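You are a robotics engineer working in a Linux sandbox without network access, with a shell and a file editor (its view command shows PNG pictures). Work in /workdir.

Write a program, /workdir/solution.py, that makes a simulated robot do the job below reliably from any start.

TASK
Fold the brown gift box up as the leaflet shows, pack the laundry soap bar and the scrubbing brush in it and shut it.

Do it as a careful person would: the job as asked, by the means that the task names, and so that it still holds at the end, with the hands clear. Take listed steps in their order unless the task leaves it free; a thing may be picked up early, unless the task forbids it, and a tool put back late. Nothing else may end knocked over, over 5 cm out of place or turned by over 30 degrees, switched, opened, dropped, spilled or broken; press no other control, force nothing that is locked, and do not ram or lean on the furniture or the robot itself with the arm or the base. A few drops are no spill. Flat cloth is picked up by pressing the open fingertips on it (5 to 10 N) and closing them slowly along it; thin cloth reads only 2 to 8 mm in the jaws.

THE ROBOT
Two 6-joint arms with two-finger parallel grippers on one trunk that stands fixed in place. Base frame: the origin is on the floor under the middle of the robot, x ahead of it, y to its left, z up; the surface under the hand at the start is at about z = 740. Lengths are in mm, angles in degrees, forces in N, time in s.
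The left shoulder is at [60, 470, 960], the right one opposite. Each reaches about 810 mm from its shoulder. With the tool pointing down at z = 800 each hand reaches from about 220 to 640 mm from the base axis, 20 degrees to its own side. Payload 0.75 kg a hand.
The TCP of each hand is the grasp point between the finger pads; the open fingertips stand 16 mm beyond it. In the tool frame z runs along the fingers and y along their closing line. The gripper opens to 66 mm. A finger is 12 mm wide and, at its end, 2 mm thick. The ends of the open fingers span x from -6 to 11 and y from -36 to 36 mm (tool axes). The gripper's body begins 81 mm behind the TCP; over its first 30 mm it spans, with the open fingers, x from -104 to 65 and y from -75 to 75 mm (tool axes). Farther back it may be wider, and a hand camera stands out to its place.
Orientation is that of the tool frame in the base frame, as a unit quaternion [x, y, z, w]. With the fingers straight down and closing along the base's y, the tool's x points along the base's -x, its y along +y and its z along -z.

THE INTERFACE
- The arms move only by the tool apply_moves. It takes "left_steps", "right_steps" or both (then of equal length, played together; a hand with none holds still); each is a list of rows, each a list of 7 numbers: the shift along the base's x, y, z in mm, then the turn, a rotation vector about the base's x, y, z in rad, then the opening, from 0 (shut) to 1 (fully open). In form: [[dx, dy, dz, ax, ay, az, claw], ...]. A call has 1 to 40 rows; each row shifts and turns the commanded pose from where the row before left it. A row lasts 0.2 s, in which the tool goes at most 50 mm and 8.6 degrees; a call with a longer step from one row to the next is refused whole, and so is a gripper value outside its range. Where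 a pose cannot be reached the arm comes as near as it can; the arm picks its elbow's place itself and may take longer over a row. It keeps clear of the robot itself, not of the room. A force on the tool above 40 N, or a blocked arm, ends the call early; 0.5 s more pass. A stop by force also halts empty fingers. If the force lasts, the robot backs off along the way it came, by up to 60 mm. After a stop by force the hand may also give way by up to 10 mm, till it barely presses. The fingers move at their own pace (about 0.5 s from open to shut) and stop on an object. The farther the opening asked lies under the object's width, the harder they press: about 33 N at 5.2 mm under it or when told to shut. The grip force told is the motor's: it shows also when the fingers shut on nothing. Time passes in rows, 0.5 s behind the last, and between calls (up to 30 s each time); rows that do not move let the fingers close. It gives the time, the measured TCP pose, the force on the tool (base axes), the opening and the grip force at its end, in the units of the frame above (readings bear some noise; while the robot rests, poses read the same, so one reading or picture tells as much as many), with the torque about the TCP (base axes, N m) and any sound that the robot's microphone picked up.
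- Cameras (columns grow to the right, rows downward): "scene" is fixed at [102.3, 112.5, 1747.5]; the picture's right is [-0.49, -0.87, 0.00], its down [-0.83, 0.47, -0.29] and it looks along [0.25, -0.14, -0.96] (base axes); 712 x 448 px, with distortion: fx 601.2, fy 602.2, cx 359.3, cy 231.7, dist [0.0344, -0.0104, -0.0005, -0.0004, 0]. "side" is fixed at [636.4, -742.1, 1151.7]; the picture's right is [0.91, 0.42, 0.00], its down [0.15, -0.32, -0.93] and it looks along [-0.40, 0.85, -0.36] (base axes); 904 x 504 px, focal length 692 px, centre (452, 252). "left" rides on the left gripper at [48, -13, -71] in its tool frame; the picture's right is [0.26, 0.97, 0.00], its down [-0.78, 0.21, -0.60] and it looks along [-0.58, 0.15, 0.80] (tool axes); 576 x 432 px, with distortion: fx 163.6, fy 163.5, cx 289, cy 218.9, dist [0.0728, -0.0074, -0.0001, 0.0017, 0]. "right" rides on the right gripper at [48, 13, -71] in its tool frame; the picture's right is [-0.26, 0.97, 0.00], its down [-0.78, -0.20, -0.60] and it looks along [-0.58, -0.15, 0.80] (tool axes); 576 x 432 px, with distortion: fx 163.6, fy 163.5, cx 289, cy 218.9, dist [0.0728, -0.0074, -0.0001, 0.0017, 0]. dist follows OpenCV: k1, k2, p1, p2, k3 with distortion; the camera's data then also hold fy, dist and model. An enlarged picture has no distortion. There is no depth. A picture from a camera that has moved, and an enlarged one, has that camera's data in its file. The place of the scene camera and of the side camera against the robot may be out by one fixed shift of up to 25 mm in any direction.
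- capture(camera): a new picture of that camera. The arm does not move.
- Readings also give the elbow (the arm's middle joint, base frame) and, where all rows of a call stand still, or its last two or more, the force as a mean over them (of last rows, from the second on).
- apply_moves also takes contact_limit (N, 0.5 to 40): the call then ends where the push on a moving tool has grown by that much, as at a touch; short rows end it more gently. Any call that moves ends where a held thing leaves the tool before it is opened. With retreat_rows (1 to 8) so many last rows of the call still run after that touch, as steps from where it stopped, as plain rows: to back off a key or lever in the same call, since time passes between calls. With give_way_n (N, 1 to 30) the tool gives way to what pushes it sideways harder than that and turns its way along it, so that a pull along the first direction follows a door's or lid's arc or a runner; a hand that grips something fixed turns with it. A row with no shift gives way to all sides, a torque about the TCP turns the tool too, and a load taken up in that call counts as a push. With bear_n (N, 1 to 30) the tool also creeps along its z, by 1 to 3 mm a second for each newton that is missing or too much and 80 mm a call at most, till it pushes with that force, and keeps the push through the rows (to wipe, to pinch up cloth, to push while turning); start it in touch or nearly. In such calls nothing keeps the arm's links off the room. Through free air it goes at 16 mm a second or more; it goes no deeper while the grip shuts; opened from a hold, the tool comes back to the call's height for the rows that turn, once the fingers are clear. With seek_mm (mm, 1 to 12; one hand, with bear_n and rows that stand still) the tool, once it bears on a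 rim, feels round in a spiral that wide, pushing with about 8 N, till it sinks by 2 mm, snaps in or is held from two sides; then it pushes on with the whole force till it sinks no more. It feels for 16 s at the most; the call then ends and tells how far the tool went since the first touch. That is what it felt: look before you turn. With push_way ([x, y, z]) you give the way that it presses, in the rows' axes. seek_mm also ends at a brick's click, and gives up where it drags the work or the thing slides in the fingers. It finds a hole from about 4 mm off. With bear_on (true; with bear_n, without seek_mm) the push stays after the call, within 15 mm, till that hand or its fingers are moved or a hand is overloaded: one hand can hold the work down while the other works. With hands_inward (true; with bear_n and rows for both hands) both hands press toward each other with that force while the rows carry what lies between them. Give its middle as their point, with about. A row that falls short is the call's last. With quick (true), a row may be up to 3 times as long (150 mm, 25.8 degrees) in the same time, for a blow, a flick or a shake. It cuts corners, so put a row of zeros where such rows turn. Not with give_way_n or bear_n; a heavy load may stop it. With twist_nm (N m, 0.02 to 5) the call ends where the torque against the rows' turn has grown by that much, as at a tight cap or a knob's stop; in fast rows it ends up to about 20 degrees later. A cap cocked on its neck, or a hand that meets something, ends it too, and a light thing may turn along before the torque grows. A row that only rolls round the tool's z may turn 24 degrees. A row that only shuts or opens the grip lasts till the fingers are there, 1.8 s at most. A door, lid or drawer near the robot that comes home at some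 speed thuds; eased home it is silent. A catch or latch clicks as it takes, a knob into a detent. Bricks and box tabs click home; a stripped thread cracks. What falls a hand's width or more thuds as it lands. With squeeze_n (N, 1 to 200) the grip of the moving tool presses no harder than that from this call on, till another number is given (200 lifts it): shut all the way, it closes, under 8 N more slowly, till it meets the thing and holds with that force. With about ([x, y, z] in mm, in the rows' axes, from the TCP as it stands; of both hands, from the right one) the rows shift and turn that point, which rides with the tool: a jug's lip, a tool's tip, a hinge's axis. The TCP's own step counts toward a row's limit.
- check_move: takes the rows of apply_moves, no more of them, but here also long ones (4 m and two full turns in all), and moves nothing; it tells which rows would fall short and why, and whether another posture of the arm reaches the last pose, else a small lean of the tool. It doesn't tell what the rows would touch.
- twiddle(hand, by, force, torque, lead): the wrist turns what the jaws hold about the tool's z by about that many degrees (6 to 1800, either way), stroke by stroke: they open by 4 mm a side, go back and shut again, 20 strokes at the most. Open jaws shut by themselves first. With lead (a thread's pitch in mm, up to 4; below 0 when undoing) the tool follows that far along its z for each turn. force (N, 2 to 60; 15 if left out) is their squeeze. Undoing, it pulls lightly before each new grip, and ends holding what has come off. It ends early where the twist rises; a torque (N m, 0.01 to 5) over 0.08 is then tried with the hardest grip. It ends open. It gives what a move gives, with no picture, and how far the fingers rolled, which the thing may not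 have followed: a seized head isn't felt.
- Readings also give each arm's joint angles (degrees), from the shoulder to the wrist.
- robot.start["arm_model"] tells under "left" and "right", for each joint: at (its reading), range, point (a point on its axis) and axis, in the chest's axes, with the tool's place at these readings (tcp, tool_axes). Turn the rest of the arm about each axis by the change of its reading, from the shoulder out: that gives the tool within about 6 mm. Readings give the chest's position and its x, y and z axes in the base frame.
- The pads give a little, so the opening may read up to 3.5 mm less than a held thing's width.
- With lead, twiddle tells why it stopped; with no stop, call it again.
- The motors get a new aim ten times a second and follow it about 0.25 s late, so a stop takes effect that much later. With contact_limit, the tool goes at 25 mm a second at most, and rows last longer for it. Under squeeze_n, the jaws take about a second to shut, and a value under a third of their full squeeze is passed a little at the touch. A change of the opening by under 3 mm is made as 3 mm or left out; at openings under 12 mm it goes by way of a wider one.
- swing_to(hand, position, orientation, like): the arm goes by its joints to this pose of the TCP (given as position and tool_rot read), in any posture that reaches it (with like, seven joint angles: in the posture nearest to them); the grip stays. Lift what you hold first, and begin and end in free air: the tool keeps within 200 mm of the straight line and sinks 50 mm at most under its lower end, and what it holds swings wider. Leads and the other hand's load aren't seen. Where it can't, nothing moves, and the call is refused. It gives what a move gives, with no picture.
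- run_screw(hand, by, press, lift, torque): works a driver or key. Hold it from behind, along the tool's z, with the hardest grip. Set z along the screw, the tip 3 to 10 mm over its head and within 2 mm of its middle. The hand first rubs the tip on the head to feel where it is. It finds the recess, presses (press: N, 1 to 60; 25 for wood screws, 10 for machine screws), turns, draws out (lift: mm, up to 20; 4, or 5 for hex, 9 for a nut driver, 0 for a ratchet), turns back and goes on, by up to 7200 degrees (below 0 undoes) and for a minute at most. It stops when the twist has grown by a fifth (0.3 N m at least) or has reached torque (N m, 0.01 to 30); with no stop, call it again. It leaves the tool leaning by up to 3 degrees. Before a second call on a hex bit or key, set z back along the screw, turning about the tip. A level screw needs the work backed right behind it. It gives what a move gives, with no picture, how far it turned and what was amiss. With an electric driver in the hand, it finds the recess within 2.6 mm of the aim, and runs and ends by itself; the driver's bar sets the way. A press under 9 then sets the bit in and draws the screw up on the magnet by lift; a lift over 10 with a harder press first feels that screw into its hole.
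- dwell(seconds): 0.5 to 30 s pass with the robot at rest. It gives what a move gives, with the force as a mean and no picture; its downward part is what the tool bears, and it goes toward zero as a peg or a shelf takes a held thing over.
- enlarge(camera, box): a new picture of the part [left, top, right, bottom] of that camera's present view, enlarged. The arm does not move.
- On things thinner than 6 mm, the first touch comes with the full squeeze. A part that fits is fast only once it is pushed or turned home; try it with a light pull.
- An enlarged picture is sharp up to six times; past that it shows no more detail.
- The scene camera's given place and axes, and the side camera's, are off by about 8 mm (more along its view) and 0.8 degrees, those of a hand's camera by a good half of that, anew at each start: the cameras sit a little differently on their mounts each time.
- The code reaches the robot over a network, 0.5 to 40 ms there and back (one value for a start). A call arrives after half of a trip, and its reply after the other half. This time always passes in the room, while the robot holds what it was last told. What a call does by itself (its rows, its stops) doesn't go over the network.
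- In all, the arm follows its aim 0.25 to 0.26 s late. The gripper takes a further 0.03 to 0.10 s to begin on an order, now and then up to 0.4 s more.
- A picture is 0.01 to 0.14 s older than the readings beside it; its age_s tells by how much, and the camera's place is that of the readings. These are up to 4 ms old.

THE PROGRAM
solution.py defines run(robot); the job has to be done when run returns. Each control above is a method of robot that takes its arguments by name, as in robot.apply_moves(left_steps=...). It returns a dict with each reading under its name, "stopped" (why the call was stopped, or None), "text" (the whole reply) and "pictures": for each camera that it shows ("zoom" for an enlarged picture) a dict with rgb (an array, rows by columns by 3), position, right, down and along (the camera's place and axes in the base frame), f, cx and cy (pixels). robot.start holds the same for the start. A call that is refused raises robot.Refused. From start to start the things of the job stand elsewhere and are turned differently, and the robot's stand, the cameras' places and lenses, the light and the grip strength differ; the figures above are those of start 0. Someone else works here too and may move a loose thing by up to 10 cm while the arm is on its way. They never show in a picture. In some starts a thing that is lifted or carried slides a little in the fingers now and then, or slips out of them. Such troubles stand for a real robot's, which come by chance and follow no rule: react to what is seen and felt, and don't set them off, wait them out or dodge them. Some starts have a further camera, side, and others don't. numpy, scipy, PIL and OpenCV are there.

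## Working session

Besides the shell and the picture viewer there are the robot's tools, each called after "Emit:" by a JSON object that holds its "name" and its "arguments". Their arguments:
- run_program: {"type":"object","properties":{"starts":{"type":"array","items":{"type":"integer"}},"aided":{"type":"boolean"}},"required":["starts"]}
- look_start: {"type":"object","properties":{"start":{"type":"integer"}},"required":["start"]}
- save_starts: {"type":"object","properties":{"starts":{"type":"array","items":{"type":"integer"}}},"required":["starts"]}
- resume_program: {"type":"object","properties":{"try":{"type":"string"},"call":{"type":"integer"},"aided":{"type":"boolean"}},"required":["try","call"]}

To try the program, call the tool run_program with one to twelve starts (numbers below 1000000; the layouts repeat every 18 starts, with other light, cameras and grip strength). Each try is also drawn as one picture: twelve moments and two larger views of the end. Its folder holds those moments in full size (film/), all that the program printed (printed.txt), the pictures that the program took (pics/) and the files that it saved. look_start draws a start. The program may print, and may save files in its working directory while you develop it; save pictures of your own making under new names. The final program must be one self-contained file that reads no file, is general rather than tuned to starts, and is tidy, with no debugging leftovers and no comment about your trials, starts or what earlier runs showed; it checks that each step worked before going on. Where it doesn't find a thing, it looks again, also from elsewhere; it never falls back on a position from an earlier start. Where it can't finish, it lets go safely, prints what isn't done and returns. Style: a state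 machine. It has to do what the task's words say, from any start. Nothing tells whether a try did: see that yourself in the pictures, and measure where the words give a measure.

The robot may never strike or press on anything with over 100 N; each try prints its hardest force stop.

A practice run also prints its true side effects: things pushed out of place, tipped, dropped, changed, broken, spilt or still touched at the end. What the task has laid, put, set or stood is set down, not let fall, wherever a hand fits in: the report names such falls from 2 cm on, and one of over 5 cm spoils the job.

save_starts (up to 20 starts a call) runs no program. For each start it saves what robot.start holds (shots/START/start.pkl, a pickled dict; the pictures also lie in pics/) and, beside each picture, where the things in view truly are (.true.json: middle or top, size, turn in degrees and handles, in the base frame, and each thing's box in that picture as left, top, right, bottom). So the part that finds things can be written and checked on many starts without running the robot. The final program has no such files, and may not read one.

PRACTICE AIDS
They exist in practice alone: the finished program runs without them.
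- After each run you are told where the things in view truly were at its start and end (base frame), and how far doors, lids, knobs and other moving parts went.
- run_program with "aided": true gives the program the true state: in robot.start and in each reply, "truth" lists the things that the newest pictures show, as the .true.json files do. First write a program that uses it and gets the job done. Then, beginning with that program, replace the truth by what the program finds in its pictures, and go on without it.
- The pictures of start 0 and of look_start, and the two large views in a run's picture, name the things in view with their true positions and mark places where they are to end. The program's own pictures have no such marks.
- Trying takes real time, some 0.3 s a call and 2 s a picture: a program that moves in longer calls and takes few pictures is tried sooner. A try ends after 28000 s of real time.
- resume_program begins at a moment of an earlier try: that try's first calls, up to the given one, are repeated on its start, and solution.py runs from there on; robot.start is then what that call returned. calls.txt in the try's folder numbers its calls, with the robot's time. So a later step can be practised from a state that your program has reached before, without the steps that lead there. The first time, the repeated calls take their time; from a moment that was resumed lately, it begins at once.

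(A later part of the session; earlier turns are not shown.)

```bash
cd /workdir; cat dev/harness.py dev/resume.py dev/t5.py dev/t1.py dev/dry.py dev/pr.sh dev/build.sh dev/saved.py dev/feas2.py dev/rooms.py
```

```text
# ================= dev harness (real sight, truth only for printing) =================
import pickle, base64, time as _time
np.set_printoptions(precision=1, suppress=True, linewidth=200)
I = lambda v: ','.join(f'{x:.0f}' for x in v)
SHORT = {k: ''.join(w[0] for w in k.split()) for k in CREASES}
SAVED = None

class DevRig(Rig):
    def __init__(s, robot):
        s.T = {}; s.fresh = set(); s.shots = []; s.log = []; s.aim = {}; s.calls = -1
        super().__init__(robot); s.take(robot.start)
    def take(s, r):
        for t in r.get('truth') or []: s.T[t['name'].replace('brown gift box ', '')] = t
        if r.get('truth'): s.fresh = {t['name'].replace('brown gift box ', '') for t in r['truth']}
        s.calls += 1
        if 'left_position' in r:
            for l in r['text'].split('\n'):
                if not l.startswith(('stop', 't:', 'left_', 'right_', 'chest', 'left joints allow', 'right joints allow')): print('   NOTE', l[:200])
        s.log.append(({h: (p.tcp, p.rot) for h, p in s.aim.items()}, {k: v for k, v in r.items() if k != 'pictures'}))
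        return super().take(r)
    def true_box(s):
        b = s.T['brown gift box']; return on_table([*b['centre'][:2], b['yaw']])
    def true_angles(s): return {k: s.T[k]['now'] if k in s.T else 0.0 for k in CREASES}
    told = {}
    def brief(s, changes=False):
        if not s.T: return f"t={s.reply['t']:.0f} #{s.calls}"
        b = s.T['brown gift box']; old, s.told = s.told, s.true_angles()
        return f"t={s.reply['t']:.0f} #{s.calls} ({b['centre'][0]:.0f},{b['centre'][1]:.0f},{b['yaw']:.0f}{'^%d' % b['tilt'] if b['tilt'] else ''}) " + ' '.join(f"{SHORT[k]}={v:.{int(abs(v) < 9)}f}{'' if k in s.fresh else '?'}" for k, v in s.true_angles().items() if (abs(v - old.get(k, 0)) if changes else abs(v)) > 0.6)
    def zoom(s, c, X, half):
        p = s.cams[c]
        d = np.asarray(X, float) - p['position']; z = d @ p['along']
        u = p['cx'] + p['f'] * (d @ p['right']) / z; v = p['cy'] + p['f'] * (d @ p['down']) / z
        H, W = p['rgb'].shape[:2]; a = half * p['f'] / z; b = a * H / W
        u = np.clip(u, a, W - a); v = np.clip(v, b, H - b)
        s.enlarged(c, [max(0, u - a), max(0, v - b), min(W, u + a), min(H, v + b)])

class DevJob(Job):
    verbose = False; plan = None
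    def __init__(s, robot):
        super().__init__(robot); s.rig = DevRig(robot); s.marks = {}; s.shots = []; s.pending = []
        s.rig.cams = dict(robot.start.get('pictures', {}))
        if SAVED:
            d = pickle.loads(base64.b64decode(SAVED)); P = lambda t: Pose(*t); F = lambda t: Frame(*t)
            s.sight.state, s.sight.cov = d['sight']; r = s.rig; r.calls = d['calls']; r.lead = d['lead']
            r.calibration = {h: s.sight.calibration(h) for h in HANDS}
            r.aim = {h: P(d['aim'][h]) for h in HANDS}; r.sent = {h: P(d['sent'][h]) for h in HANDS}
            s.world = World(s.sight.box, F(d['edge']), F(d['leaflet']), {k: F(v) for k, v in d['things'].items()}, s.sight.angles)
            r.cams = {c: {**p, 'rgb': np.zeros(p['rgb'], np.uint8)} for c, p in d['cams'].items()}
            s.scene = View('scene', r.cams['scene']); s.scene.camera = s.sight.camera(s.scene); vars(s).update(d.get('more', {})); s.adopt()
    def state(s):
        r, w, U = s.rig, s.world, lambda o: tuple(vars(o).values())
        return dict(sight=(s.sight.state.copy(), s.sight.cov.copy()), calls=r.calls, lead=dict(r.lead), aim={h: U(r.aim[h]) for h in HANDS}, sent={h: U(r.sent[h]) for h in HANDS},
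                    edge=U(w.edge), leaflet=U(w.leaflet), things={k: U(v) for k, v in w.things.items()}, cams={c: {**p, 'rgb': p['rgb'].shape} for c, p in r.cams.items() if c not in HANDS},
                    more={k: pickle.loads(pickle.dumps(getattr(s, k))) for k in ('done',) if hasattr(s, k)})
    def mark(s): s.marks[s.rig.calls] = s.state()
    def view(s, source, picture=None):
        picture = picture or s.rig.picture(source)
        ok, png = cv2.imencode('.png', picture['rgb'])
        s.pending.append((source, {**picture, 'rgb': png}, {k: v for k, v in s.rig.reply.items() if k not in ('pictures', 'truth', 'text')}))
        s.before = (s.sight.state.copy(), s.sight.cov.copy())
        return super().view(source, picture)
    def seen(s, tag, doubtful=()):
        s.shots.append(dict(tag=tag, views=s.pending, before=s.before, after=s.sight.state.copy(), doubtful=list(doubtful), truth=dict(s.rig.T), calls=s.rig.calls)); s.pending = []
        if not s.rig.T: return ' '.join([I(s.sight.state[:3]), *[f'{SHORT[k]}={v:.0f}' for k, v in s.sight.angles.items() if abs(v) > 2]])
        d = s.sight.state[:3] - s.rig.true_box().flat(); d[2] = wrap(d[2]); T = s.rig.true_angles()
        return f'err {I(d)} ' + ' '.join(f'{SHORT[k]}{v - T[k]:+.0f}' for k, v in s.sight.angles.items() if abs(v - T[k]) > 2.5)
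    def survey(s, **k):
        doubtful = list(s.doubtful)
        try: super().survey(**k)
        finally: print('   done', s.rig.brief(not s.verbose), '|', s.seen('survey', doubtful)); s.mark()
    def glance(s, hands, **k):
        try: return super().glance(hands, **k)
        finally:
            e = s.seen('glance')
            if s.verbose: print('   glance', e)
    def note(s, tag):
        if not s.verbose: return
        rig, h = s.rig, s.plan.hand; inv = s.world.box.inverse()
        print("  ", tag, "tip", I(inv(rig.pose(h).tip(getattr(s.plan.way.style, 'finger', 0)))), 'F', I(inv.rot @ rig.effort(h)), 'A', I(inv.rot @ rig.effort(OTHER[h])), rig.brief(True))
    def carry_out(s, step, plan):
        s.plan = plan; k = plan.way.keys[1]
        print('==', type(step).__name__, step.name, plan.hand, f'cost {plan.cost:.1f}', *(['z', I(k.rot[:, 2] * 10), 'tip', I(k.tip()), *(['anchor', I(plan.anchor.style), I(plan.anchor.keys[1].rot[:, 2] * 10)] if plan.anchor else [])] if s.verbose else []))
        super().carry_out(step, plan)
    def slide_to(s, goal):
        print('== Slide', I(goal), f'cpu {_time.process_time():.0f}'); super().slide_to(np.array(goal, float))
    def stage(s, stage, most=14):
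        for _ in range(most):
            try:
                if s.fold(stage): return
            except Trouble as e:
                print('   TROUBLE', str(e)[:90], s.rig.brief(True)); s.recover()
        raise Trouble('too many steps')
    def note_slide(s, place, poses):
        if s.verbose > 1: print('   slide', I(place), *[f"lag {I(poses[h].tcp - s.rig.pose(h).tcp)} F {I(s.rig.effort(h))}" for h in HANDS], s.rig.brief()[:30])
    def room(s):
        w = s.world; print('   edge', I(w.edge.flat()), 'leaflet', I(w.leaflet.flat()), *[f'{k} {I(v.flat())}' for k, v in w.things.items()])

def run(robot):
    job = DevJob(robot)
    try: main(job)
    except Exception:
        import traceback; print(traceback.format_exc()[-900:])
    finally:
        print('END', job.rig.brief()); print(' ' * 2600)
        for n, o in (('log', job.rig.log), ('shots', job.shots), ('marks', job.marks)): pickle.dump(o, open(n + '.pkl', 'wb'))
# usage: resume.py RUN CALL -> dev/saved.py (put it after harness.py in the build)
import sys,glob,pickle,base64
m=pickle.load(open(glob.glob('/workdir/runs/'+sys.argv[1]+'*')[-1]+'/marks.pkl','rb'))
if len(sys.argv)<3: print(list(m)); sys.exit()
open('/workdir/dev/saved.py','w').write('\nSAVED = %r\n'%base64.b64encode(pickle.dumps(m[int(sys.argv[2])])))

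def main(job):
    job.verbose = True
    job.stage(front_steps, 5)
    job.stage(lid_edge_steps, 14)
    job.stage(back_steps, 4)
    job.stage(lid_steps, 3)

def main(job):
    if not SAVED: job.first_look(); job.room()
    for stage in FOLDING[:2]:
        job.stage(stage, 9)
    job.stage(lambda a: front_steps(a) if a['front wall'] < 25 else [], 5)
# usage: dry.py [layouts] : the planner's whole sequence, offline
from vt import *
I=lambda v:','.join(f'{x:.0f}' for x in v)
ROOMS=pickle.load(open('/workdir/dev/rooms.pkl','rb'))
ROOMS[13]['edge']=np.array([125,125,44.]); ROOMS[5]['edge']=np.array([290,0,0.])
def world_of(i):
    r=ROOMS[i]; return World(on_table(r['box']),on_table(r['edge']),on_table(r['leaflet']),{k:on_table(v) for k,v in r['things'].items()},{**{k:0.0 for k in CREASES},'tabs':0,'soap bar':0,'brush':0})
def dry(w,stages=FOLDING):
    out=[]
    for stage in stages:
        for n in range(14):
            steps=stage(w.angles)
            if not steps: break
            plans=[(p,s) for s in steps if (p:=best_plan(s,w)) and p.cost<BEARABLE]
            if plans:
                p,s=min(plans,key=lambda x:x[0].cost); w.angles={**w.angles,**s.result}; out.append(f"{type(s).__name__[0]}{''.join(x[0] for x in s.name.split())}{p.cost:.0f}")
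            else:
                t=time.time()
                try:
                    goal=choose_place(w,steps,steps_ahead(stage,w.angles)); g,to=Slide(w.angles).plan(w,goal)
                except Exception as e: return ' '.join(out)+f' FAIL {steps[0].name}: {e}'
                w.box=on_table(to); out.append(f"[{I(goal)}{'' if np.allclose(to[:2],goal[:2]) else ' got '+I(to)} {time.time()-t:.0f}s]")
    return ' '.join(out)
if __name__=='__main__':
    for i in map(int,sys.argv[1:]): print(i,I(ROOMS[i]['box']),dry(world_of(i)),flush=True)
#!/bin/bash
# last run's prints, optionally grepped
d=$(ls -d /workdir/runs/${RUN}* | tail -1); echo $d
grep -v '^ *$' $d/printed.txt | grep -E "${1:-.}" | cut -c1-${W:-170}
#!/bin/bash
# dev/build.sh [dev files...]  -> solution.py
cd /workdir
cat src/m*.py "$@" > solution.py
python3 -c "import ast;ast.parse(open('solution.py').read())"

SAVED = b'gASVV3kAAAAAAAB9lCiMBXNpZ2h0lIwWbnVtcHkuX2NvcmUubXVsdGlhcnJheZSMDF9yZWNvbnN0cnVjdJSTlIwFbnVtcHmUjAduZGFycmF5lJOUSwCFlEMBYpSHlFKUKEsBSzuFlGgFjAVkdHlwZZSTlIwCZjiUiYiHlFKUKEsDjAE8lE5OTkr/////Sv////9LAHSUYolC2AEAAP6j4VZ0ZXdA3QbsWdQ1QUCr+5LLNvAzwMlWZMIRlFZAB3hJ8xOOS0B/QY0mL4BfQNVTLwV09uQ/uIyysqmGxb9/Fgeqigrov0Wy2DRvQVZAaegHKd2dV0B+ju/7Gq5WQPp/Rh43PdU/Dml+EKtOVkCkxmI75v9WQEgi0bG5a1hAKNEC+Nkcuj/9veOta4foPweXJkHgPX6/mvEV7tWuir/EOhzH/X79v4bJ5A2mcPA/WJ7ycxmeE8AnFZnMyRfSPweoQqbWo/K/yziNaN7o6L+D+WTZ4k2vv3JYtUFKmK+/UqVtjUgwlb9zujLWPLb9PySWENwEveE/ZTbB83elFMAJvtl4tdbhv6TAaAYm/92/tZTBfjzKxT88SdS0Lr3lP1QNs8F1R7M/MQMtg9tO3T9NSF2Kt33+v1rckjkUhAhA4pJcAaZ4BMBAFp3YLkwTQAEh4NbeqPy/Ws2KR2GaDkDtR/0Cq6K4v5tx79KUH6e/KgKySM9RjT+nmZhiYBMYQPEWsvfhnaI//9y6IsESCMBaeqbCtObSv5zCAh4uCLW/PR30uEQ5wz/W8Kub690AQCBau8TXzCBAFyfC/vnRNsDdyMo6Uunkv2RUA/Pu1uS/SIxhAUYclz+UdJRiaARoB0sAhZRoCYeUUpQoSwFLO0s7hpRoEYlCyGwAANqoal7neR5AZP5eB2MqmD/uiYkbheJiPzPiiM7E05y/oIQlx4f3jT+V6jPSUS5BP3u6q629IIE/mFHwZQdggT8+ASyJwESNvw4Z9dT/gKm/nHftWjqBmb8rkW3e90+VP/ZD/Uh/1Ke/poYBRqiFjj9X7m/813mDvwOy5Z0HjoA/A+UEMBZVnj+ow5HA1WeYv4Wr1QE8iFU/MfRtRu88fr82R178ZxB+vxLouCgPgWc/jChuxQmmib+s0ISxXogdQJ9c8Z4sB7C/Xc5AjrqOnb+U2ZAcMoJav26u1HkWrXA/XGwweX7a/T7A3SCk3nM/PzHd/VWKCYE/YWIF+GclhD85XYhyaI0xP209k9naulG/TFyxnPUsaz8KZSaV466Tv3m2Bpy36zE/bLgFN4GFfb+Eq8zwjRSOv7m4qEx7MWW/PkVdnSiMd7/yalEDeFMdQJmQh/C1HIQ/rcRIsSE7sr8w/UjgTXBqPxnd3csBO2Y/2xwlkoOQIj/hAngxfJ9TP/1frFBY1HG/3G4tEfReaT9ck3ZM0+lPP9LfjykIcDM/RhuD8H+QYr/DoOI/B+YcQFRgxi8z0YA/Wx801PqhW79QLwCXIjNCP5n69hhv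IJS/Yuoq0boNZr+OX1sHYyqYPwokF+PD5hhA5eo6ECFYyj/vcOwSRPCsv716geo9YLY/dWr1aHYbdL8Gvr6J9v2eP6KlscPRS4S/GrlZa8CBfD/Sy6Ye0AdnPxKEy/Wwwqq/4EE4Gda+qT9l6QVpo0VgP+HYk10m/5+/kcfZLdpAn78dG3blcIahP4iPRaX342O/L3z2fxVay7/w/k85i+Jfv8VcCyM0kJc/BltrClV4iL9oIIymEtB1v0o/tcOpGms/eC1ucpeG+b8qYsaf0TATQDHOZiIYccQ/OMclzFx5bT99AvmeFtJzvyHTDZpsg3U/C1P/b9idcD8HxSWXfUdiv+K5xoNdNpK/6T0P9qWfaL9HvV17QqtMP9SSdU2fkkw/bNMdDxFyyz/IDmFNm3CBP1hohi2POZe/LTKT7uVqjT/cKya/Zad2v6SupTBIDks/qZjW/10u/T9j1sPeBd0SQHivivS7wMC/rL1aJNP6Vr+07Qz4Zm5xv2J4OiHC+3U//3FmZxQbgb/qm/7HWiNwP9fHjZjwJ4U/NWOfV152E78cHkK0NQZnP6Sh6JfKPGQ/vphT6Pyg3j+c9OPpeYEUQPoOcNyvl5I/MD2TVA4dlz/IC5nZznBUv0d4KvIh48o/sgeMG4XiYj8X1DoQIVjKP1gHkqYBfbM/vp49Gwo9YT8+ROlQ+c5kv/5JV3/Dciw/Ty5cCmDKXj/zFoOCvuhpv5m4t0NI2VM/N9kIrOEZgL8KJvSkuGtpPyqHY4Nt9ni/YeH0tdkReT9sOs1biTqHP4Wo32CNWx6/Hzv6jPYiUb/g84J+Ccpcv71NeGT9t7C/GWPlHWGVPT/LYoHuL5lRP6PNTfCf31M/X8xcAdoTV7/mmxoo3kBxP5BIwAqkYeC/gi61mAXsxL+fzsD3dJhwP79DVFVy30E/6HEIMPYLYb/AzmB0UvxbP2zpeGdJ6Uu/8grRtEaoaL/+S100xRFGP4fCnJy8+U+/8SA9mnE2KD8NbYHAVGhQvy8sJk3s27A/tcLiivkLML8ykNuWKkFFP64Ex2OEdFe/1HcdVFfuIL8wqRs5vI1wv7/J5Y1jpeM/a/VMI1Tiw78qzE1e5CRJP7fzOGXqw1M/o3apUSU+ZD/0QA7w+RZcP4U7wLpO+F4/VfrWtFriZr9502eOqkNjv3RTPCReGE2/2epgIpeARL+bO4YNYOxRv6uE0tkIa8M/PWsh74/Ghr9Ubleq5lBLP/9NARG9URE/YOEMjw1YBr+J4F2gMCqyP1Acic7E05y/8U3sEkTwrL9KsT0bCj1hP4kBGYwLRsc/73sfUcjj1L/S2EViRaGlP2ArIc51y5k/ATP7FENmkb/Xl2so53VbP767J/MshmO/wfV8ejugpT9u7fl7MeWmv+gZiFvMg6A/XHK58Z6hhT91YMFyAF+ZP1JIIWu1kqG/MNqTPH+zkb/jIkc/Bg8tv/DnsC26VAm/nXTOViwjRj+ErVnKuDVxv4/2WczROFg/3ap3gZzXcr8O8UjZM4FyP2F/x+PDpKW/HcDnjDVvrb+FgGgTJbVYvxX7nwkqT1a/xsvyKTnP4T4gh2rKYlYXv4HisjhykRa/GB+/wg8WVD+CwBBmHvwAP8vwig+KFTS/VKnbz5PKFr9ohdJ+/uI8P7qQQiQ+50E/6Eg0kfeWFb8IPIaYLQJIP+U3Vemobli/BOmBUfVzRr8grEHOO5c6vy3+kGz2hG4/+su0VA5InT8GiGwOwfNSv1BiBiZKj0w/qtugcPRW1L5cES9tgsQwvwYRSZZDUDK/SpqCnyPvGr9N1+AgLsogv7+xozs4LiA/MBPtA/egFb+7Jca1f4WAP12TWgK0f7M/NTGMZt8qo7+zdZT79vhvv7Y/smXvokM/ZoWGrTPnH7+xFy3Hh/eNP6Nrgeo9YLY/NkHoUPnOZL/Lex9RyOPUv7jVLKfBaR5AOZd4FajlwD9ahlWg33SkvzANzvNWiKI/OIn1DjVcgL9+y5n14DFmP6kU7Y4/9pq/3s3VRUvAlD/0ugK4Kq2kv+h4TWbFwIk/6wzLLQ45kb93KaYhp6qXPzNhM6JaCEc/pjPDm2rcYL8Zl7X5/jBlP/MzhkTDjmA/tEYZD2GXUr9vXX4ILf9yP16L0/XCHV0/n97YSD8tpT8VQDxHwgZqP5N/4FejZZQ/3aiTPpgEaz9FwSnLOWpgv3BzB/F7y/K+Ikr4bG/+UL8j+WO5y+M3v6qAnRTShyq/hJlcSGJKMb821Fy9hNBEP+1pedF/rA+/z3Nbisd3MD+h2s6ppQxlv0fsW2uOrRg/kIm4uHJqdT+OUujC7P9QvxATmKSJn2Q/dFC01d1lpL/qlT+ss8m2vzB4rntCtsS/Jl/cW3/6cD8Xzy+b/AdWvxIureGV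Ntk+dMeyu6guPz/s+FmCzp9TPzzBUIKqcGI/AgHg3fqZNz+W0sidxa5Hv2i3d1EWM0A/Ra1T1Otqhr+M6DyJKWx2PxGG+bad8UU/JFGaWQQOaD8ewwdIDm5GvwKhH32rlku/d8VBz1EuQT+q4+Vodht0v3Fxhn/Dciw/rtlFYkWhpT8Lk3gVqOXAP6SLxwD/VyJAtoMen+Yeaj8GjprsExtxv0s0oQS3/Fw/c5AovqP4IL8vM3UVXaZ2P1Jyt04meV0/LHwkmNdRWL/sMPBj9pFXP+2mK6kdf2U/XPT6/fImYj/5u/2vJXRWP3EMZc0RFUI/afkRcQVkOb+8cjf/z8IpvwR3Z91YUEc/yMp2mjuBUL8xFqVWmLFCP3yTYZSyhna/o5cdsyQwdT9nM2F8wSp0P2Cp0aQKmTC/l/eSQ1qOOD9MJ1fOI5PHvqiCFxoO3Sw/dkqH6RrDGj9u+8G4hLslv9BPO0z3+/g+7f3zSBHgEL/XI5a1Gz0GP9Kun6VFkhc/F4aXz1ZmNb/l05SRHyUvP+IuN+VOC0o/xcVpNi0gR7/qZvL0j/Q+PyH6PYV3pG+/GtbTahARlr9RVZKu0Y+Xv2MpnD4XC0I/JfpWD5a8Fr+/5lMjkPWcPgvM94nItfC+URdTuOfdJj/dbyCUNJg8P1cHs779mA0/E8Alt/tsEb+YkdX4HSYUP1Wo1EevsHI//5XH0PTxjT+rVQzxcFOGvwRjQGA460C/x87pOhHb/L5hHKMfn+gMv43+q629IIE/Cn++ifb9nj+DnVsKYMpeP3gvIc51y5k/LoJVoN90pL9Wrh6f5h5qP5Cg9y1CR9Q/GUIBny0417/QMsZ2vDqAP78nA080OCo/GWGksevBlD+Ifk70B3afvw6XgnKlnry/EbqffWNbob+JGDgHJBQ7P4KMuDENPoi/8kVDAhtAt7+8TX0LE0ZXP1WlzTRHNFs//y8wvUtUMT/qNE1XO1SKv2g6wH7rZ2M/WEjDuGgAib8M4Y3eCgBqv1pEfbeoI5U/NzsgjZ3/jj84nkG8IfhZPzxmELE7i3e/wmuKCvtP9b4FgGHgtfhDP/mDKbE1okg/ruwWg1hwPr9XgkLLURAjP/Z7OJRl8jO/YYSjmdQ5ND80ybr+X65RP+pH4tC/RG2/tXcR+Kqvab8v62wegGd6P/f0duE+xHO/lIWsD56lZz8HR5OeOxBpv+BrOxV+wai/D41x3/XgtL9bBGxA9jJuP/c8FOPq3jm/XtQRrlkG4z6r1EXh0jVDP0TUQf/hKkk//oQLSRhmRT86towME5I0Pw7TZBIPOEC/oO8K+oQMMD/LqGZcGGF3v9VWB8oZmJO/cb4SpFyZtT8TwHDV9FNvPwhchuy9MFe/C7CUteFUNr8+zO9lB2CBPzpHscPRS4S/ArKCgr7oab/+OPsUQ2aRv24KzvNWiKI/mDea7BMbcb9IQgGfLTjXv7lzrI8XoN4/WFMk6GHivL8oCIr8nf5qv3rX7FqHHZe/wC4CjuSSlD9CtOfkmoi9P6DnzcjbA5g/+2DQqqB9Tb+AeD6b4MQ7v3tnohYH< truncated 22329 characters >wrkP2j5ho0/y+swBEuvcr/FRTUQopOhPxxLTKxvG6G/5L7Idaiiir8I7U5EfPCBvwbFW4IX05O/JX5cg9z0i78HnEAyReLUv0KB5TNC6BNAoYB9gdLBxL+thRLuGqCHP0P5qY2TlgW/n0Abq8FXw78IykixITuyv7xyivS7wMC/vXhSXuQkST9hzbRUDkidP0l3rntCtsS/VEaSrtGPl79fjHHf9eC0v4BaKKm1Q6Q/gGApEX2ijr/yCzpJ3DqYv8LTyMHdvps/6HVsLK1ubb+ixD2NeFqMP2QmHaWZp6K/kMJkoNJkmD8I2PPE9id6v6ObAs42/JQ/M5zl3nl5Pz9/vK/8MJl2v7kxiopelRI/sRYk4DoyfT8XL5vZunR0v070MNRo60S/fYHP7GPmpb9/qtSE+P6svxhQjPHkWsO/uTXda79CjL98zBa4mcqAPz2eTv273hY/niXFz6HxUr8YrmdaZ1tyv4SjAJC2MTY/nVZHqE6ZVL9jb/1nQTtPP8aqddpqC1q/LyBT7IQDhb9SxMZTFwqWP0NH4UtbvKk/Q/dxgtOKcb/91zTJA55/P5M69ayDN4s/siGUJ7Uqoz+0omg2xWrGP07a5HiU9vQ/MTw4Mb9cl7/B+jbR59+SPxzsWWBRjjO/HwzFxtdFoT8Q6uwO5i2Xv/XMtw/Ax6o/U+/pLUnlhb/7WrVvLYGXv0bLNpELDnO/3mUp8ARSuz/E6euKqgrCP/arfUaQ7J6//jGrmhH3kL/idts28yCAPyoGfm2xuXY/989F4E1waj9wTFsk0/pWv/0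lOWXqw1M/xHlsDsHzUr+8PNxbf/pwP0UwoT4XC0I/4xFsQPYybj+BRLSGRM9bvxiGyzm7cmg/jwlrIyLFSD8Vkl+nBcJEP8w8qm+XTky/tDfly6EQdz8AKeaU9fc9vzWnx6iz5m2/JDNI1C1zL780b5syoqdlv1XvD2fvh1C/PkhD1UWuOz/2J8fP2GtNP8ZUt/og2zy/op7j9Wq1Sb/epUvR8+AeP7QSfWETgnO/2q+0IRXChr8lL2ABEbaMP0Fpa7JyJ0E/aKxqmy4n1T7ObyJrBgv1PsLnbW0OczI/E+VBOThBFb8NR42SH/xAP2ePR79eKgy/wD4slS34KL8LS/xO53cBv4FSsCoIHGi/qeCMnw/DnD8Lz15WN6FxP/sxGhjo0YC/JdTNgvxBQT91vRX4H7dVP1/aYuy64HS/3U1ObNC9lj++Qzgxv1yXv9eUIZ6XG6E/fsxEcpyjiL8NmFNggqcFv8MKJRHry1Q/ah491FAIbr+VfusGs20zP+57AnV5wFS/afqsfLyIR78qXkJvG0FUv53Q6pLYbHc/HqmOm5BRl7/lPc8wqxFmP64y2LXgRFE/YyjKznwjEj//FX7IhJZPP4Zs38sBO2Y/LNAM+GZucb+/XqlRJT5kP/I/BiZKj0w/WUQum/wHVr9LcYUPlrwWv1NCFOPq3jm/RzGaf5BhQb8wkSpFTgZkPwD6oE26tzQ/fF9cAM0eYD9A/yWDgI5Yv6/ir1Et1os/gaU9xmorWj8Fwk0uu082P5YilUbtVv8+ZsUbm8BDY799l8HEthhYv98hvL+2oEI/Lc5xohS/UL+tj732zKMtP/V+oS4/LUU/16ijF4KiQj9HACcV4OSCvzJ6bWmnVIO/hyN1cGn6cr+VFVQEiJM2vzcQ40wv+/a+3q896vux/z7WJpFl738kP0YQpV9ABie/1E0xQtz5Ub9YLEo636scv/8fyjZaTws/HjhgDpZn4D46YHZ78Kx3v1bmaN+Yx5a/XbD852LJTT8CyV5RdzFrv6aLCN5CGiQ/pqf2EMi5hr/jb4qsNCc8v4EjQGj5ho0/IAc30effkj9TzURynKOIvxQ6s8XsSJk/Yb2Pz7kDEb8wZVJBY0hbPzNZxhmAAGs/CbK9n7kvcb+JlXUM4IZQPxLQO6zuUTu/jhbFipmpTj8O62liSSGQPzAULhCT+YK/jfW6bTWhPD+c6vcJ4nnsPia8vVSuQ0I/3xQDkflqXz8FHvORg5AiPxKDOiHC+3U/lSgN8PkWXD+k6Zdw9FbUvgW9FuGVNtk+PJuTQZD1nD5ikg+uWQbjPjrAFDQGC+K+8b110j2I4D5BmRZBKi2yPl0rLYhCZuA+PzZgMk8T4b7abztsconrvll0JXXTkeC+RSlREEcN3z5MeZRSWbrCvp380An5GLg+Fza1Ny5ZWr8x/UGGiOXlPlf+01EdzfI+yJh6M18v6j524Ml2jkb4vt8dxRTaOAQ/ksoUnuSbib8uH/9vwv1uv1UeoO63aRU/bGnNCP+i6T65ASapAl8Ev2siiGbKmwY/Im4PPVQA975ITvBSrusKv0K+uZsZdgI/wLjlWkYt8r6KWhiGEbLLPs2zq+kzpvK+vfR9zew9gL8IGwekpm3bvnV9aD5JFQG/Pro5Z5w7BD80w/R4d83AvlDlIbFrGRI/ogmlMShNkD+0aS8ES69yv7zNWWBRjjO/LKtSYIKnBb/X0o/PuQMRv81UngbnCIQ/ePufvz2eE79d1R1PDfIfP62AQ/9ZtAA/cTaI5CbiDD8d3A5YW0gDP2N8vjAWKAQ/e18Far4/cD/PMGG5QysivysSBcTnvg4/Y2+Bvhf24D5cPobRt+vaviNsCuuxFFw/1KZ3MXyfUz/UNGZnFBuBv+dnwLpO+F4/B/kubYLEML8Ik7K7qC4/P7Ir+4nItfC+m7tF4dI1Qz8i85oq8iUiv3SrSP73aUq/aY7fnpt5JD9wuZiw/w8nv9iX1In8gCi/myMHMMb7DL8ZJO0jfXIlv27+NMGJB1Q/i6A1gpJrI79OIbzfN6Idv0nARd+ocVy/eQ+Pvwi27r4wZH43rupJP9/aXdIwBTK/MK7v96AzS78bdOp6Gxk7v8KbYzuhkoe/hYfxO2fIlL/iuP8xTYppP+W++BYiuC6/aeRtVP5MMD9xUl7YGu8FP8k9Ifgk4ja/3JEYjLVDUb+nDFF6RLQyv55V0tAA4zK/7MFz3a8zKj+kIVU+aj03v4EIq+kZL22/amj81NbEez/yF4p8AX8gP7wL1UlCCTI/hewTanYKVD/AdsIiir17P8QwR1KpeYc/QU01EKKToT+dDMXG10WhP7g4JRHry1Q/6kVSQWNIWz9dn5+/PZ4Tv3hmgSada6I/Be0PXOy2kr9Dcl2wX9Sav1R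0n6Q642e/dDRaQ7BngL+PSuufypWIv4pzSTmoynU/vhP44z4Hk7+p9NiSiJMwP+LaBedKXS8/U09wI33q1b46/Vb9eb5eP5HsrFBY1HG/qY3+x1ojcD+BHte0WuJmv7VvSZZDUDK/5llbgs6fUz+5yku4590mP4ghQv/hKkk/hYthtaqQML+KomodVsBZP3S038Ro0DW/Dr5nYDdnUz8i1LOKAgoSP2grdIoFzzc/YWBFOcnQPb+4493nMA1UPy3HOX80TB0/epmWmFhrIL/X3yzeVTpgP3BplCp7O0E/hIKyDBD8Ir/TDUgXdaUxPxpgK/CZExK/SdCqhdnURL/oJ2WiDD+GP5o5QKOhCZI/L5fBT50EXz/JIzlnW+Mgv1YZdVrNmCS/9vRJgt/aDL+CwMt8KC0Qv/fWqQMlbU4/OYvB5o98UT8n06EQ9KgzPyuq4hG0Ggu/NiXWQaTvMD+aNZt2TFpzP/IZ1oCMFn2/An+nEW7tUb+kzNjj28NaPyQvdxc25Aa/yN6qldcNqb89LwtRWtiWPxc+TKxvG6G/NezsDuYtl7/EIj3UUAhuv7xhxhmAAGs/b4wdTw3yHz/D7A9c7LaSvzs97tv64bU/CXE51GAxez+ir9w7JCl+P/E+A7AlfmE//ZcavTFZqj/uCG4ZTEOIv0WfSQ2r0IY/jNhmx/ioYj9TkJNi220VPzLSw7xXQwS/AviUi8sFZ79jii0R9F5pP38xjpjwJ4U/R4JnjqpDY7/YM4KfI+8av5GkUIKqcGI/ol0hlDSYPD+xdQtJGGZFP80CuXNWDjO/jR63SP1UUz99JFyhnIo5P2wyXUzIHEK/hckiDL4sLz873Gwb/IhaP768A2RmWE4/kN8v00NKOr8O2nXyE+MnP0kfNKN1LDa//b9SYf70ZD9jUwaQGZwTP/FOlkZNSky/p7zRI1l3Gb+EJz8KnxdDP+ZhM7Ii6TA/4//D4pbqlD/KOnZE56SaP+8bdjw5vWW/LYi3VkYMGT+ps6Cj/hy3PtL4yL/jrxK/fIZkBh8yMb/nuw7STX4Ov61p+0QuaCg/2ZZIS7aFL7/eRksTAZ40P0ij/cr54wk/9sV8RKmPVz+aXQHqHwGCvyTy7+ov5YY/wLoQ/5lPXT8/2fVAE/Fdv4WlHxK/FXC/AljrRdodjL8mzsh1qKKKv5jNtw/Ax6o/+kDrBrNtMz+ytb2fuS9xv/3+Qf9ZtAA/THJdsF/Umr84bjnUYDF7PygfmyNTubg/oSrKFtsCST8nVbB20qlEP7aqnjTvI34/0jRUDAdcZb86gWtJqgCKP8Ww+p3sH2a/E3AGDilSNT8J+BOMO1b/vqWA5lOEeGO/GLl3TNPpTz9kg7NXXnYTv8iSPCReGE2/QOLgIC7KIL8HKeDd+pk3PwlEs779mA0/kKiMDBOSND+w9yEiQ4wlv/upb6A+oUU/57c+2VrBGL88eCyedHYwP5LynV1QXgg/taMy3ZJBHD9JZfTp3S8Vv4HmbwalajI//k9yD988Ez+CcsvNJV8SvzeK5rBYJ0Y/ofSClkRBKz8FI9ZsK6Yev6ZCSuqcbhw/Zv1eY49c+D5QWKGF/8YmvzcvunEXfHc/G7sNCarGcz+zryG62HdCP78LA7zS/QW/VhAp63M2B79TL3l9hDP0vuVS+RxmnRK/nGYvDUYdNT8ujgbEmrdCP7pWtJoMIQo/LIIUs3/zBr/WyDgMq8IbP9r/WOMAD2A/If0GSKZyZr+qGy9/qrE3v31aAk7V7jM/9EL15fP/8r6aAbDtGsZSv4riKWmVHXk/xv5ORHzwgb/u7ektSeWFv2eCAnV5wFS/spp1DOCGUD93XojkJuIMP2Nzn6Q642e/ra/cOyQpfj/rJsoW2wJJP69mhdws3GQ/HmmpygRWUj+mNvpGOcFkP0neHC/UDWC/IgQIbFm0XT/SRoYz+1tBP1Oh4VKqxgo/q9rethjQBL9ZaZTvE59Nv3ZllCkIcDM/tXtBtDUGZz9HSmEil4BEvwDFozs4LiA/NSbJncWuR79B9CK3+2wRv9HXZBIPOEC/2Ti3EHPrIj9hpQDm/eMgP/jULpPBMiO/879D7SHKFj84w8g0wn4SP6Bz4GbnvUG/QDF1ns3OJr8vy+wMSMZIv3HT9Oq3hA4/TVawhVb+Jz+pBycCpYg6PwLD6fEI4A2/Rv/7CwX9Nb+4MXOfIB8hPwVZpA0pDT0/DI6E6h+JGj+OMhZZXY1tPzUL0pxnhHo/5H5D3j0kWb+Z1XMi6moYP6cAnh9FuPm+BiDN6/hh374SXU5YhEUyP3FC+2PSJUQ/NzIVlQ7THj981ntmC/ArP+QUD7+avC2/06dq8Oa5KT9A74G5Y09bPyweIruIC1C/51MXMNqka78EJe9n2o5Qv3r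0cayVfjy/+P76fS67YT8ElbmBFSN9v9DKW4IX05O/e1y1by2Bl79/M618vIhHv8h4O6zuUTu/TdYOWFtIAz/eNFpDsGeAv7NCA7AlfmE/VkiwdtKpRD/ca6nKBFZSPwIPwaiXkHM/bUqjSQYfSD9KeVfEGr9Jv5wqrp4k2oA/QepBcmwiMz8D4px2xMcqv0TidYNDM+4+c7ikp/3FQ78XgIXwf5Biv2rw6ZfKPGQ/RDGGDWDsUb9w4OwD96AVv756d1EWM0A/QDDT+B0mFD+Vywr6hAwwP3Q3BERhrg6/rd/uQ/9DQT94sjW2fxkcv3frDgWcPTw/WMASx4q0/z5pKqNqxqYjPwPraCE1NCS/dEe25UCHOz8z7Bnd0wMCPxVjCMKCzAG/U97HW9oASj+xWAwBi7slPwgMZxlMeBS/05HHXnGhFT+KePADkn3YPpwC44Mdcyy/am9yTPP2bz80zxoFXwKAPwAHcTruDz4/uqko5ALDA79NGt4AEOMMvxHDIo0tx/a+27E6Eu3wx74MoJD5RH81PyOP2XXJeTI/FiH5m/8SHz+yF/ELOVe5vok9P4GmSBc/YGIu/kKyWT8usDXD5Kdlv6Gz++xtZQG/FfA4HotLRj+yzSxBP1Aev3LJjsm/E6O/ds/taoELfT9LHlyD3PSLv6W3NpELDnO/+l1CbxtBVL8WLsWKmalOPyxvvjAWKAQ/Sknrn8qViL98lxq9MVmqPxCsnjTvI34/zTT6RjnBZD+IPqNJBh9IP9heNE5li6M/VPhGFfgXdL+FRSxV2T12PwvYtIFV0Eg/oyVJCIqw+T4xEresTOvCvnfcF/uW7VG/VqDiPwfmHEDvt1Po/KDeP7B40tkIa8M/1z3GtX+FgD+9+FTU62qGv34c3UevsHI/HDVlXBhhd7+4mwyvUC1lP6TFnk7VDns/fU9E/pbmnD+vBjCOme+aP/CKyzGn036/muyQ1LIosz9I6t8LskK0v6UpwZYuzXM/rw10K4IUcb9i/9fi1z9zvwiGpzD+i8S/eYG3Iws2XT9VKWJ8rpuBv9vOPCYHNX6/Sk0rqVHHZT94wVT7yzRHv3g92u4HyBdAJZEaPL2+1r9MmCFd2sCqv62zxH0C7XS/uWc1cJKSeT/Vh+Cd8LBuP0mPCDo1XWs/fVJoMtZ+aj/Y4j0i7Xl8Pwh9bMLg9FG/2b6n96GsXb+XVxxngr1aP9FTPp5WrsA/515DD0q2cT/mpjDsjfFXvwsIMt+v6Yy/qmzkalQeVr8wWPlP67iDv0F5g01W3yBA/llAMkXi1L8ZUynwBFK7P1417JLYbHc/6bxpYkkhkD9XaAdqvj9wPxhqSTmoynU/OaVtGUxDiL8JGVUMB1xlv8oLHS/UDWC/zNtYxBq/Sb+crkUV+Bd0v9EHEiP1pyFA/wX13HmGur9diXalTVjVP/Nim1tGi28/WELoY6KEsT9caTTarlXEP9t4vC8z0YA/+/nj6XmBFEDU6h/vj8aGv59/WgK0f7M/afk/iSlsdj/p9rzQ9PGNP8wVB8oZmJO/B06Xgw3ugj9722fGKNOkvyfXYqzKX5+/NgAvpGLAsj/v2i2aknKcv4ZOT6qvx5C/fTVmF91IcD9PGHVUpQKqP9H1G1sC/5m/a2wGg7B9hj9HW1/dfLB1vxZ3wHzbAI2/pY8NqvSAmD+tppuQeGaHv6uemKDxEHK/33UDWQrogL9xbsYvVEO0P88DQoTIAhRAO42snCWwsb/Vr/hlyyeQvx7IDi8ytIE/R0PF3AjiG7/12NZ4HoN5PyuipTr70H0/Tw9qTpBUh7/yPr4putcyP3Ia0EaP8FK/EAI4bHEDbj9bzBrThY50P3bxPzAvZ5M/VCsqcsv7l7+fXkfZXaqKP7PSQEN/anW/Rxds6EYnfz8S8L7r7w23v/aA5TNC6BNA0L3riqoKwj9bmo6bkFGXv5E6LhCT+YK/W/R9uUMrIr96LfjjPgeTv2mnSQ2r0IY/iFNrSaoAij9k6QhsWbRdP408rp4k2oA//pMrVdk9dj/92fXceYa6vyDd6HALNRlA1ixRmfMy1D8/4U0rk4GvvyesdcFoL2G/mpuIhByGk7+IpT7U+qFbv8nKcNyvl5I/fSNXquZQSz8/MIxm3yqjv9xG97ad8UU/MfMM8XBThr/7vhKkXJm1Py4pCJ+CwKe/vbl4cVAHab/yVrHCM0aQv8DDYsCkjpi/t/+fpQwfoL8R7P6TVMSjPxFDy38E27i/L+xMwLO4mr8M4l7wN72SvzIBRdcOdVY/aa/y2xTSZL91Yua7ClAsP6I9dyR812E/iy88fyIohb/pnM3fYKxdP2Z/0l+GhXS/SH02M3Zhr78yVkQymJd7P/+Y/w0+/qc/7SG3Y5e0R7+LdIFpNzpyv7L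qzOw0sNq+U5AwfBqRZD8r+vv/reUAP0En85UEo12/N5Bh+A+xMr98OyA0nfVIv+Vrl54K+Sk/ZLTd8VLabj+0sbUfA5NHv6FxEVjzL3m/KGY8lq/RbT8FqkC7lVN2v+68fhDdzmY/yCmoG2MRo7+WaX2B0sHEv1GlfUaQ7J6//iLPMKsRZj9GpLptNaE8P9G8/8Pnvg4/BHrYkoiTMD9zBmfH+KhiP6+x+p3sH2a/vj2GM/tbQT8AmkFybCIzP1YDtYFV0Eg/j352pU1Y1T9DOVGZ8zLUP3gywQvTcus/FHz/9D79l78Aiy59i3OaP+20E6rObkG/Z8oAlyIzQj+5EJNUDh2XP0+5ABG9URE/O3eU+/b4b7+BWZpZBA5oP1/uP2A460C/kcBw1fRTbz/K83eKsPVbv1Axy2QLZGo/Xi3Tcgq8Uz/zJwkws91yvzCpMWpSBGY/vxzRE8TAbD+MmDvAJPISvy7a10r5smq/IOmbK/r5YD9xhN5hJIZdv5r9iZLA8jW/ZghYqWp/RD+WowbbeEMrv79sqBcG/iW/trxD187lIz/3yL7wXJwSPxlAWSMz23C/zl/ePHpnjz86s6MgkkCHP84U5pha7U8/y+TU+Fo1O79c5XONyTO6PkXGmgkyMew+2iUVHriW5b7XIiUPQ/w7vwpuaUEjF+e+QESoRSO6Ej8ml86IraXuPrQoIu4iKDk/0qTgHIuAQr+rD9Trz44Pv9YN4HRFqDQ/slOlujRtH7/hugtmlMj9vrB4vkwyamE/nDUS7hqghz/tMquaEfeQvxU22LXgRFE/Qkb5CeJ57D7kjYG+F/bgPrj2BedKXS8/jriSYtttFT/pdQYOKVI1P9OY4VKqxgo/V9OcdsTHKr9dKUoIirD5Ppd1m1tGi28/tvZNK5OBr7/7e//0Pv2Xv7jG6WE4bHM/QPdPOgzk9z5Rtwpw1BU1P1UM9xhvIJS/V/GY2c5wVL+Kpw6PDVgGvx1FsmXvokM/kQwISA5uRr8G7aQ6Edv8vvhZhuy9MFe/v2elUzEhNj+vpH7MKI9aPw6r9cZbX2I/ntDURDYpYT/l+gQ39oBbv4aqbBLLHYE/M611Tpf1Zb8SqokcLGMFP30IoQ+vVTq/BZMmocebYb+ulpJoB/lCPw7tzA4ole6+93+8v61kIr/LVqZRSRAZP+mMdWKtsQw/SqS76AesQT/F5/8ioQiMvzx3mKpKF3E/g8j3+BVYTr8VNsrtU8Uvv+FcwR5fcTc/siPXwRwS6b6gcwE6QyQyPy81ssNkaRc/6GhX3KCSL78nCKDp1zQGP04FoKgPeRO/B1r8XhZ8AD8ZamUodssYP1LEzPY3dC8/tH2UO/aPJz9XrOzgZ8YdPxSnR3h5JAs/bosj/hoNHL8qa1bl1WaMv2/en42TlgW/HHbbNvMggD/U2MnOfCMSP7W2vVSuQ0I/zX+P0bfr2r448XEjferVvipQw7xXQwS/fFQUjDtW/77E+N62GNAEv//PdYNDM+4+2ziqrEzrwr5xPehjooSxP2iTdcFoL2G/4YoufYtzmj/ePVA6DOT3PgyuPfzr+HQ/pYx7HgENLb9/XCjRug1mv/dgKvIh48o/heBdoDAqsj+qQ4StM+cfv+ctJn2rlku/uisBIJ/oDL/XbpO14VQ2v/aGECtT6TG/fdlGq6EmKb+t877bPIg6P9CEFeEkxza/JkmaI+YwSb/zAbufB/xgv0PgvLgn+Ui/Fk38SfLo+T4zQA9eTCwxv6/ZWKnxyt0+g8b//ZmUsL9+ipOAe/U7P24k+DiHUk0/j8A7XvQ0QD/Dk2m2dp9RvwhaxoKyz2g/69SNZy5n4L+Tr7OrOonEv9gK39JXo2o/209DFkFNQT892XSgIDpgv0w78om791s/HcQj0iSGS78iW8Q8X09ov8PWMyMrOUM/WVVXQx+YT79lDrqXDVwsP9+6NthnJVC/KaXGtgOrsD/2jNxygKknv0Zc/cOr20c/HfEUsXUfUr8/B5NBTDsSP7itkyzHImS/rY0dCdNL4z+vXBurwVfDv+ZufW2xuXY/0bJ9yISWTz/fQwOR+WpfPzyEC+uxFFw/99BW/Xm+Xj/D05SLywVnv9zR5lOEeGO/cCqU7xOfTb9iWKSn/cVDv3bmF/uW7VG/mnU02q5VxD/vX4mEHIaTvzVgE6rObkG/ytoKcNQVNT+/HnseAQ0tv5kZmUShRLI/lHSUYoaUjAVjYWxsc5RNugGMBGxlYWSUfZQojARsZWZ0lGgEaAdLAIWUaAmHlFKUKEsBSwaFlGgRiUMwAAAAAAAA8L8AAAAAAADwvwAAAAAAAPA/AAAAAAAA8L8AAAAAAADwvwAAAAAAAPC/lHSUYowFcmlnaHSUaARoB0sAhZRoCYeUUpQoSwF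LBoWUaBGJQzAAAAAAAADwPwAAAAAAAPC/AAAAAAAA8D8AAAAAAADwvwAAAAAAAPC/AAAAAAAA8L+UdJRidYwDYWltlH2UKIwEbGVmdJRoBGgHSwCFlGgJh5RSlChLAUsDhZRoDowCZjiUiYiHlFKUKEsDaBJOTk5K/////0r/////SwB0lGKJQxjnLovJm5puQF/eMWn5xGRAph8xXZXRjUCUdJRiaARoB0sAhZRoCYeUUpQoSwFLA0sDhpRoN4lDSIjNSBQOlNe/V8rLdjBW6z+NfwY9kXjXP8RTMQRfY+M/NjaeZG2i4D8RFq/OhEXjv4VYQ7BFkOa//du3n+RdNT+Wdtwt67Dmv5R0lGJoAowGc2NhbGFylJOUaA6MAmY4lImIh5RSlChLA2gSTk5OSv////9K/////0sAdJRiQwgAAAAAAAAAAJSGlFKUh5SMBXJpZ2h0lGgEaAdLAIWUaAmHlFKUKEsBSwOFlGg3iUMYNqOXj9TBbkB2kgpjjO9lwEYjmWzgO45AlHSUYmgEaAdLAIWUaAmHlFKUKEsBSwNLA4aUaDeJQ0i9QgU+Xwrav/UEPig87Oq/C2mWpIXF1j82SHFfvzDkv8rLcDbVS+E/LKpSlkzP4T/FcCFfWyPlvz6AQOYCCGA/m4V4KkUG6L+UdJRiaEJoRUMIAAAAAAAAAACUhpRSlIeUdYwEc2VudJR9lChoMGgEaAdLAIWUaAmHlFKUKEsBSwOFlGg3iUMY0Fvw+FAnb0Aw3aK26xVlQPUi/PsbQ45AlHSUYmgEaAdLAIWUaAmHlFKUKEsBSwNLA4aUaDeJQ0j7Swosf9Hcv4fwRHewr+k/4f6dxvcG2T+gsAbN/y3gP5miWT/54uI/wg0dfyoj5L9tdOFSwIznv4rxwZGU7LW/qQ9zaeR95b+UdJRiaEJoRUMIAAAAAAAAAACUhpRSlIeUaEtoBGgHSwCFlGgJh5RSlChLAUsDhZRoN4lDGE3XFdzT0W5Av0JfpsvkZMAvVL6todKOQJR0lGJoBGgHSwCFlGgJh5RSlChLAUsDSwOGlGg3iUNIsIHhNujl27/aP+BOOf7pv3sQRWVRzdg/sU2ee9Xp4L+D9fQw0YviP/ux9WxN2eM/GJlpwmJP579mhfU2PciwP4rPNfWo0uW/lHSUYmhCaEVDCAAAAAAAAAAAlIaUUpSHlHWMBGVkZ2WUaARoB0sAhZRoCYeUUpQoSwFLA0sDhpRoEYlDSAAAAAAAAPA/AAAAAAAAAAAAAAAAAAAAAAAAAAAAAAAAAAAAAAAA8D8AAAAAAAAAAAAAAAAAAAAAAAAAAAAAAAAAAAAAAADwP5R0lGJoBGgHSwCFlGgJh5RSlChLAUsDhZRoEYlDGAAAAAAAgGxAAAAAAAAAAAAAAAAAACCHQJR0lGKGlIwHbGVhZmxldJRoBGgHSwCFlGgJh5RSlChLAUsDSwOGlGgRiUNIFxyBjIuD7z+Jcwt+GjrGvwAAAAAAAAAAiXMLfho6xj8XHIGMi4PvPwAAAAAAAAAAAAAAAAAAAAAAAAAAAAAAAAAAAAAAAPA/lHSUYmgEaAdLAIWUaAmHlFKUKEsBSwOFlGgRiUMYAAAAAABghUAAAAAAAAAowAAAAAAAIIdAlHSUYoaUjAZ0aGluZ3OUfZQojAhzb2FwIGJhcpRoBGgHSwCFlGgJh5RSlChLAUsDSwOGlGg3iUNIgAB6MvxM7z/2WEKs2ZzKvwAAAAAAAAAA9lhCrNmcyj+AAHoy/EzvPwAAAAAAAAAAAAAAAAAAAAAAAAAAAAAAAAAAAAAAAPA/lHSUYmgEaAdLAIWUaAmHlFKUKEsBSwOFlGg3iUMYAAAAAAAAdkAAAAAAAAB1wAAAAAAAIIdAlHSUYoaUjAVicnVzaJRoBGgHSwCFlGgJh5RSlChLAUsDSwOGlGg3iUNIgAB6MvxM7z/2WEKs2ZzKvwAAAAAAAAAA9lhCrNmcyj+AAHoy/EzvPwAAAAAAAAAAAAAAAAAAAAAAAAAAAAAAAAAAAAAAAPA/lHSUYmgEaAdLAIWUaAmHlFKUKEsBSwOFlGg3iUMYAAAAAADAdEAAAAAAAABtwAAAAAAAIIdAlHSUYoaUdYwEY2Ftc5R9lCiMBXNjZW5llH2UKIwIcG9zaXRpb26UaARoB0sAhZRoCYeUUpQoSwFLA4WUaBGJQxgzMzMzM3NnQAAAAAAAIFnAmpmZmZnXm0CUdJRijAVyaWdodJRoBGgHSwCFlGgJh5RSlChLAUsDhZRoEYlDGARWDi2yneE/1sVtNIC36r8AAAAAAAAAAJR0lGKMBGRvd26UaARoB0sAhZRoCYeUUpQoSwFLA4WUaBGJQxhjf9k9eVjqvwKaCBueXuG/6gQ0ETY8xb+UdJRijAVhbG9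uZ5RoBGgHSwCFlGgJh5RSlChLAUsDhZRoEYlDGO58PzVeusE/5fIf0m9ftz88vVKWIY7vv5R0lGKMAWaUR0B4YZmZmZmajAJjeJRHQHZ0zMzMzM2MAmN5lEdAbPZmZmZmZowCZnmUR0B4azMzMzMzjARkaXN0lGgEaAdLAIWUaAmHlFKUKEsBSwWFlGgRiUMoIv32deCcoT+U9gZfmEyFv/yp8dJNYkC/LUMc6+I2Or8AAAAAAAAAAJR0lGKMBW1vZGVslIwGcmFkaWFslIwFYWdlX3OURz+1wo9cKPXDjANyZ2KUTcABTcgCSwOHlHWMBHNpZGWUfZQojAhwb3NpdGlvbpRoBGgHSwCFlGgJh5RSlChLAUsDhZRoEYlDGM3MzMzMbHVAzczMzMxEisBmZmZmZmqTQJR0lGKMBXJpZ2h0lGgEaAdLAIWUaAmHlFKUKEsBSwOFlGgRiUMYWvW52or97z/gnBGlvcGXvwAAAAAAAAAAlHSUYowEZG93bpRoBGgHSwCFlGgJh5RSlChLAUsDhZRoEYlDGE3zjlN0JIe/8BZIUPwY379JLv8h/fbrv5R0lGKMBWFsb25nlGgEaAdLAIWUaAmHlFKUKEsBSwOFlGgRiUMYRGlv8IXJlD+FfNCzWfXrP7TIdr6fGt+/lHSUYmjYR0CFozMzMzMzjAJjeJRHQHxAAAAAAACMAmN5lEdAb4AAAAAAAIwFYWdlX3OURz+4EGJN0vGqaOZN+AFNiANLA4eUdXWMBG1vcmWUfZSMBGRvbmWUfZQojAR0YWJzlEsBjAhzb2FwIGJhcpRLAIwFYnJ1c2iUSwB1c3Uu'
from feas import *
A={k:0.0 for k in CREASES}; A.update({k:87.0 for k in SIDES}); A.update({k:92.0 for k in EARS}); A.update({'front wall':38,'inner wall':9,'tabs':0})
Y_=(-120,-90,-60,-30,0,30,60,90,120,150,180,210); P=dict(xs=(330,400,470),ys=(0,110),yaws=Y_)
which=sys.argv[1:]
def sh(step):
    if not which or type(step).__name__ in which: show(step,A,**P)
sh(RollOver(A)); A.update(dict.fromkeys(ROLL,90.0)); sh(PressTabs(A))
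for k in range(2):
    for st in lid_edge_steps(A): sh(st); A={**A,**st.result}
A.update(dict.fromkeys((*WINGS,'lid flap'),96.0))
st=RaiseBack(A); sh(st); A={**A,**st.result}
sh(ShutLid(A))
from v12 import *
R={}
for i in range(36):
    s,S,V=prep(i); T=truth(i); G=[Ground(v) for v in V]; near=S.box.flat()
    for g in G: g.leave_out([S.box(c) for c in slabs(S.angles)])
    E=find_edge(G,near); f,L=find_leaflet(G,E,near)
    b=T['brown gift box']
    R[i]=dict(box=(*b['centre'][:2],b['yaw']),edge=E.flat(),leaflet=L.flat(),fit=f,things={n:(*T[t]['centre'][:2],T[t]['yaw']) for n,t in (('soap bar','laundry soap bar'),('brush','scrubbing brush'))})
pickle.dump(R,open('rooms.pkl','wb'))
I=lambda v:','.join(f'{x:.0f}' for x in v)
for i in range(18):
    a,b=R[i],R[i+18]; print(i,'box',I(a['box']),'|',I(b['box']),'E',I(a['edge']),'|',I(b['edge']),'L',I(a['leaflet']),'|',I(b['leaflet']),*[I(v) for v in a['things'].values()])
```

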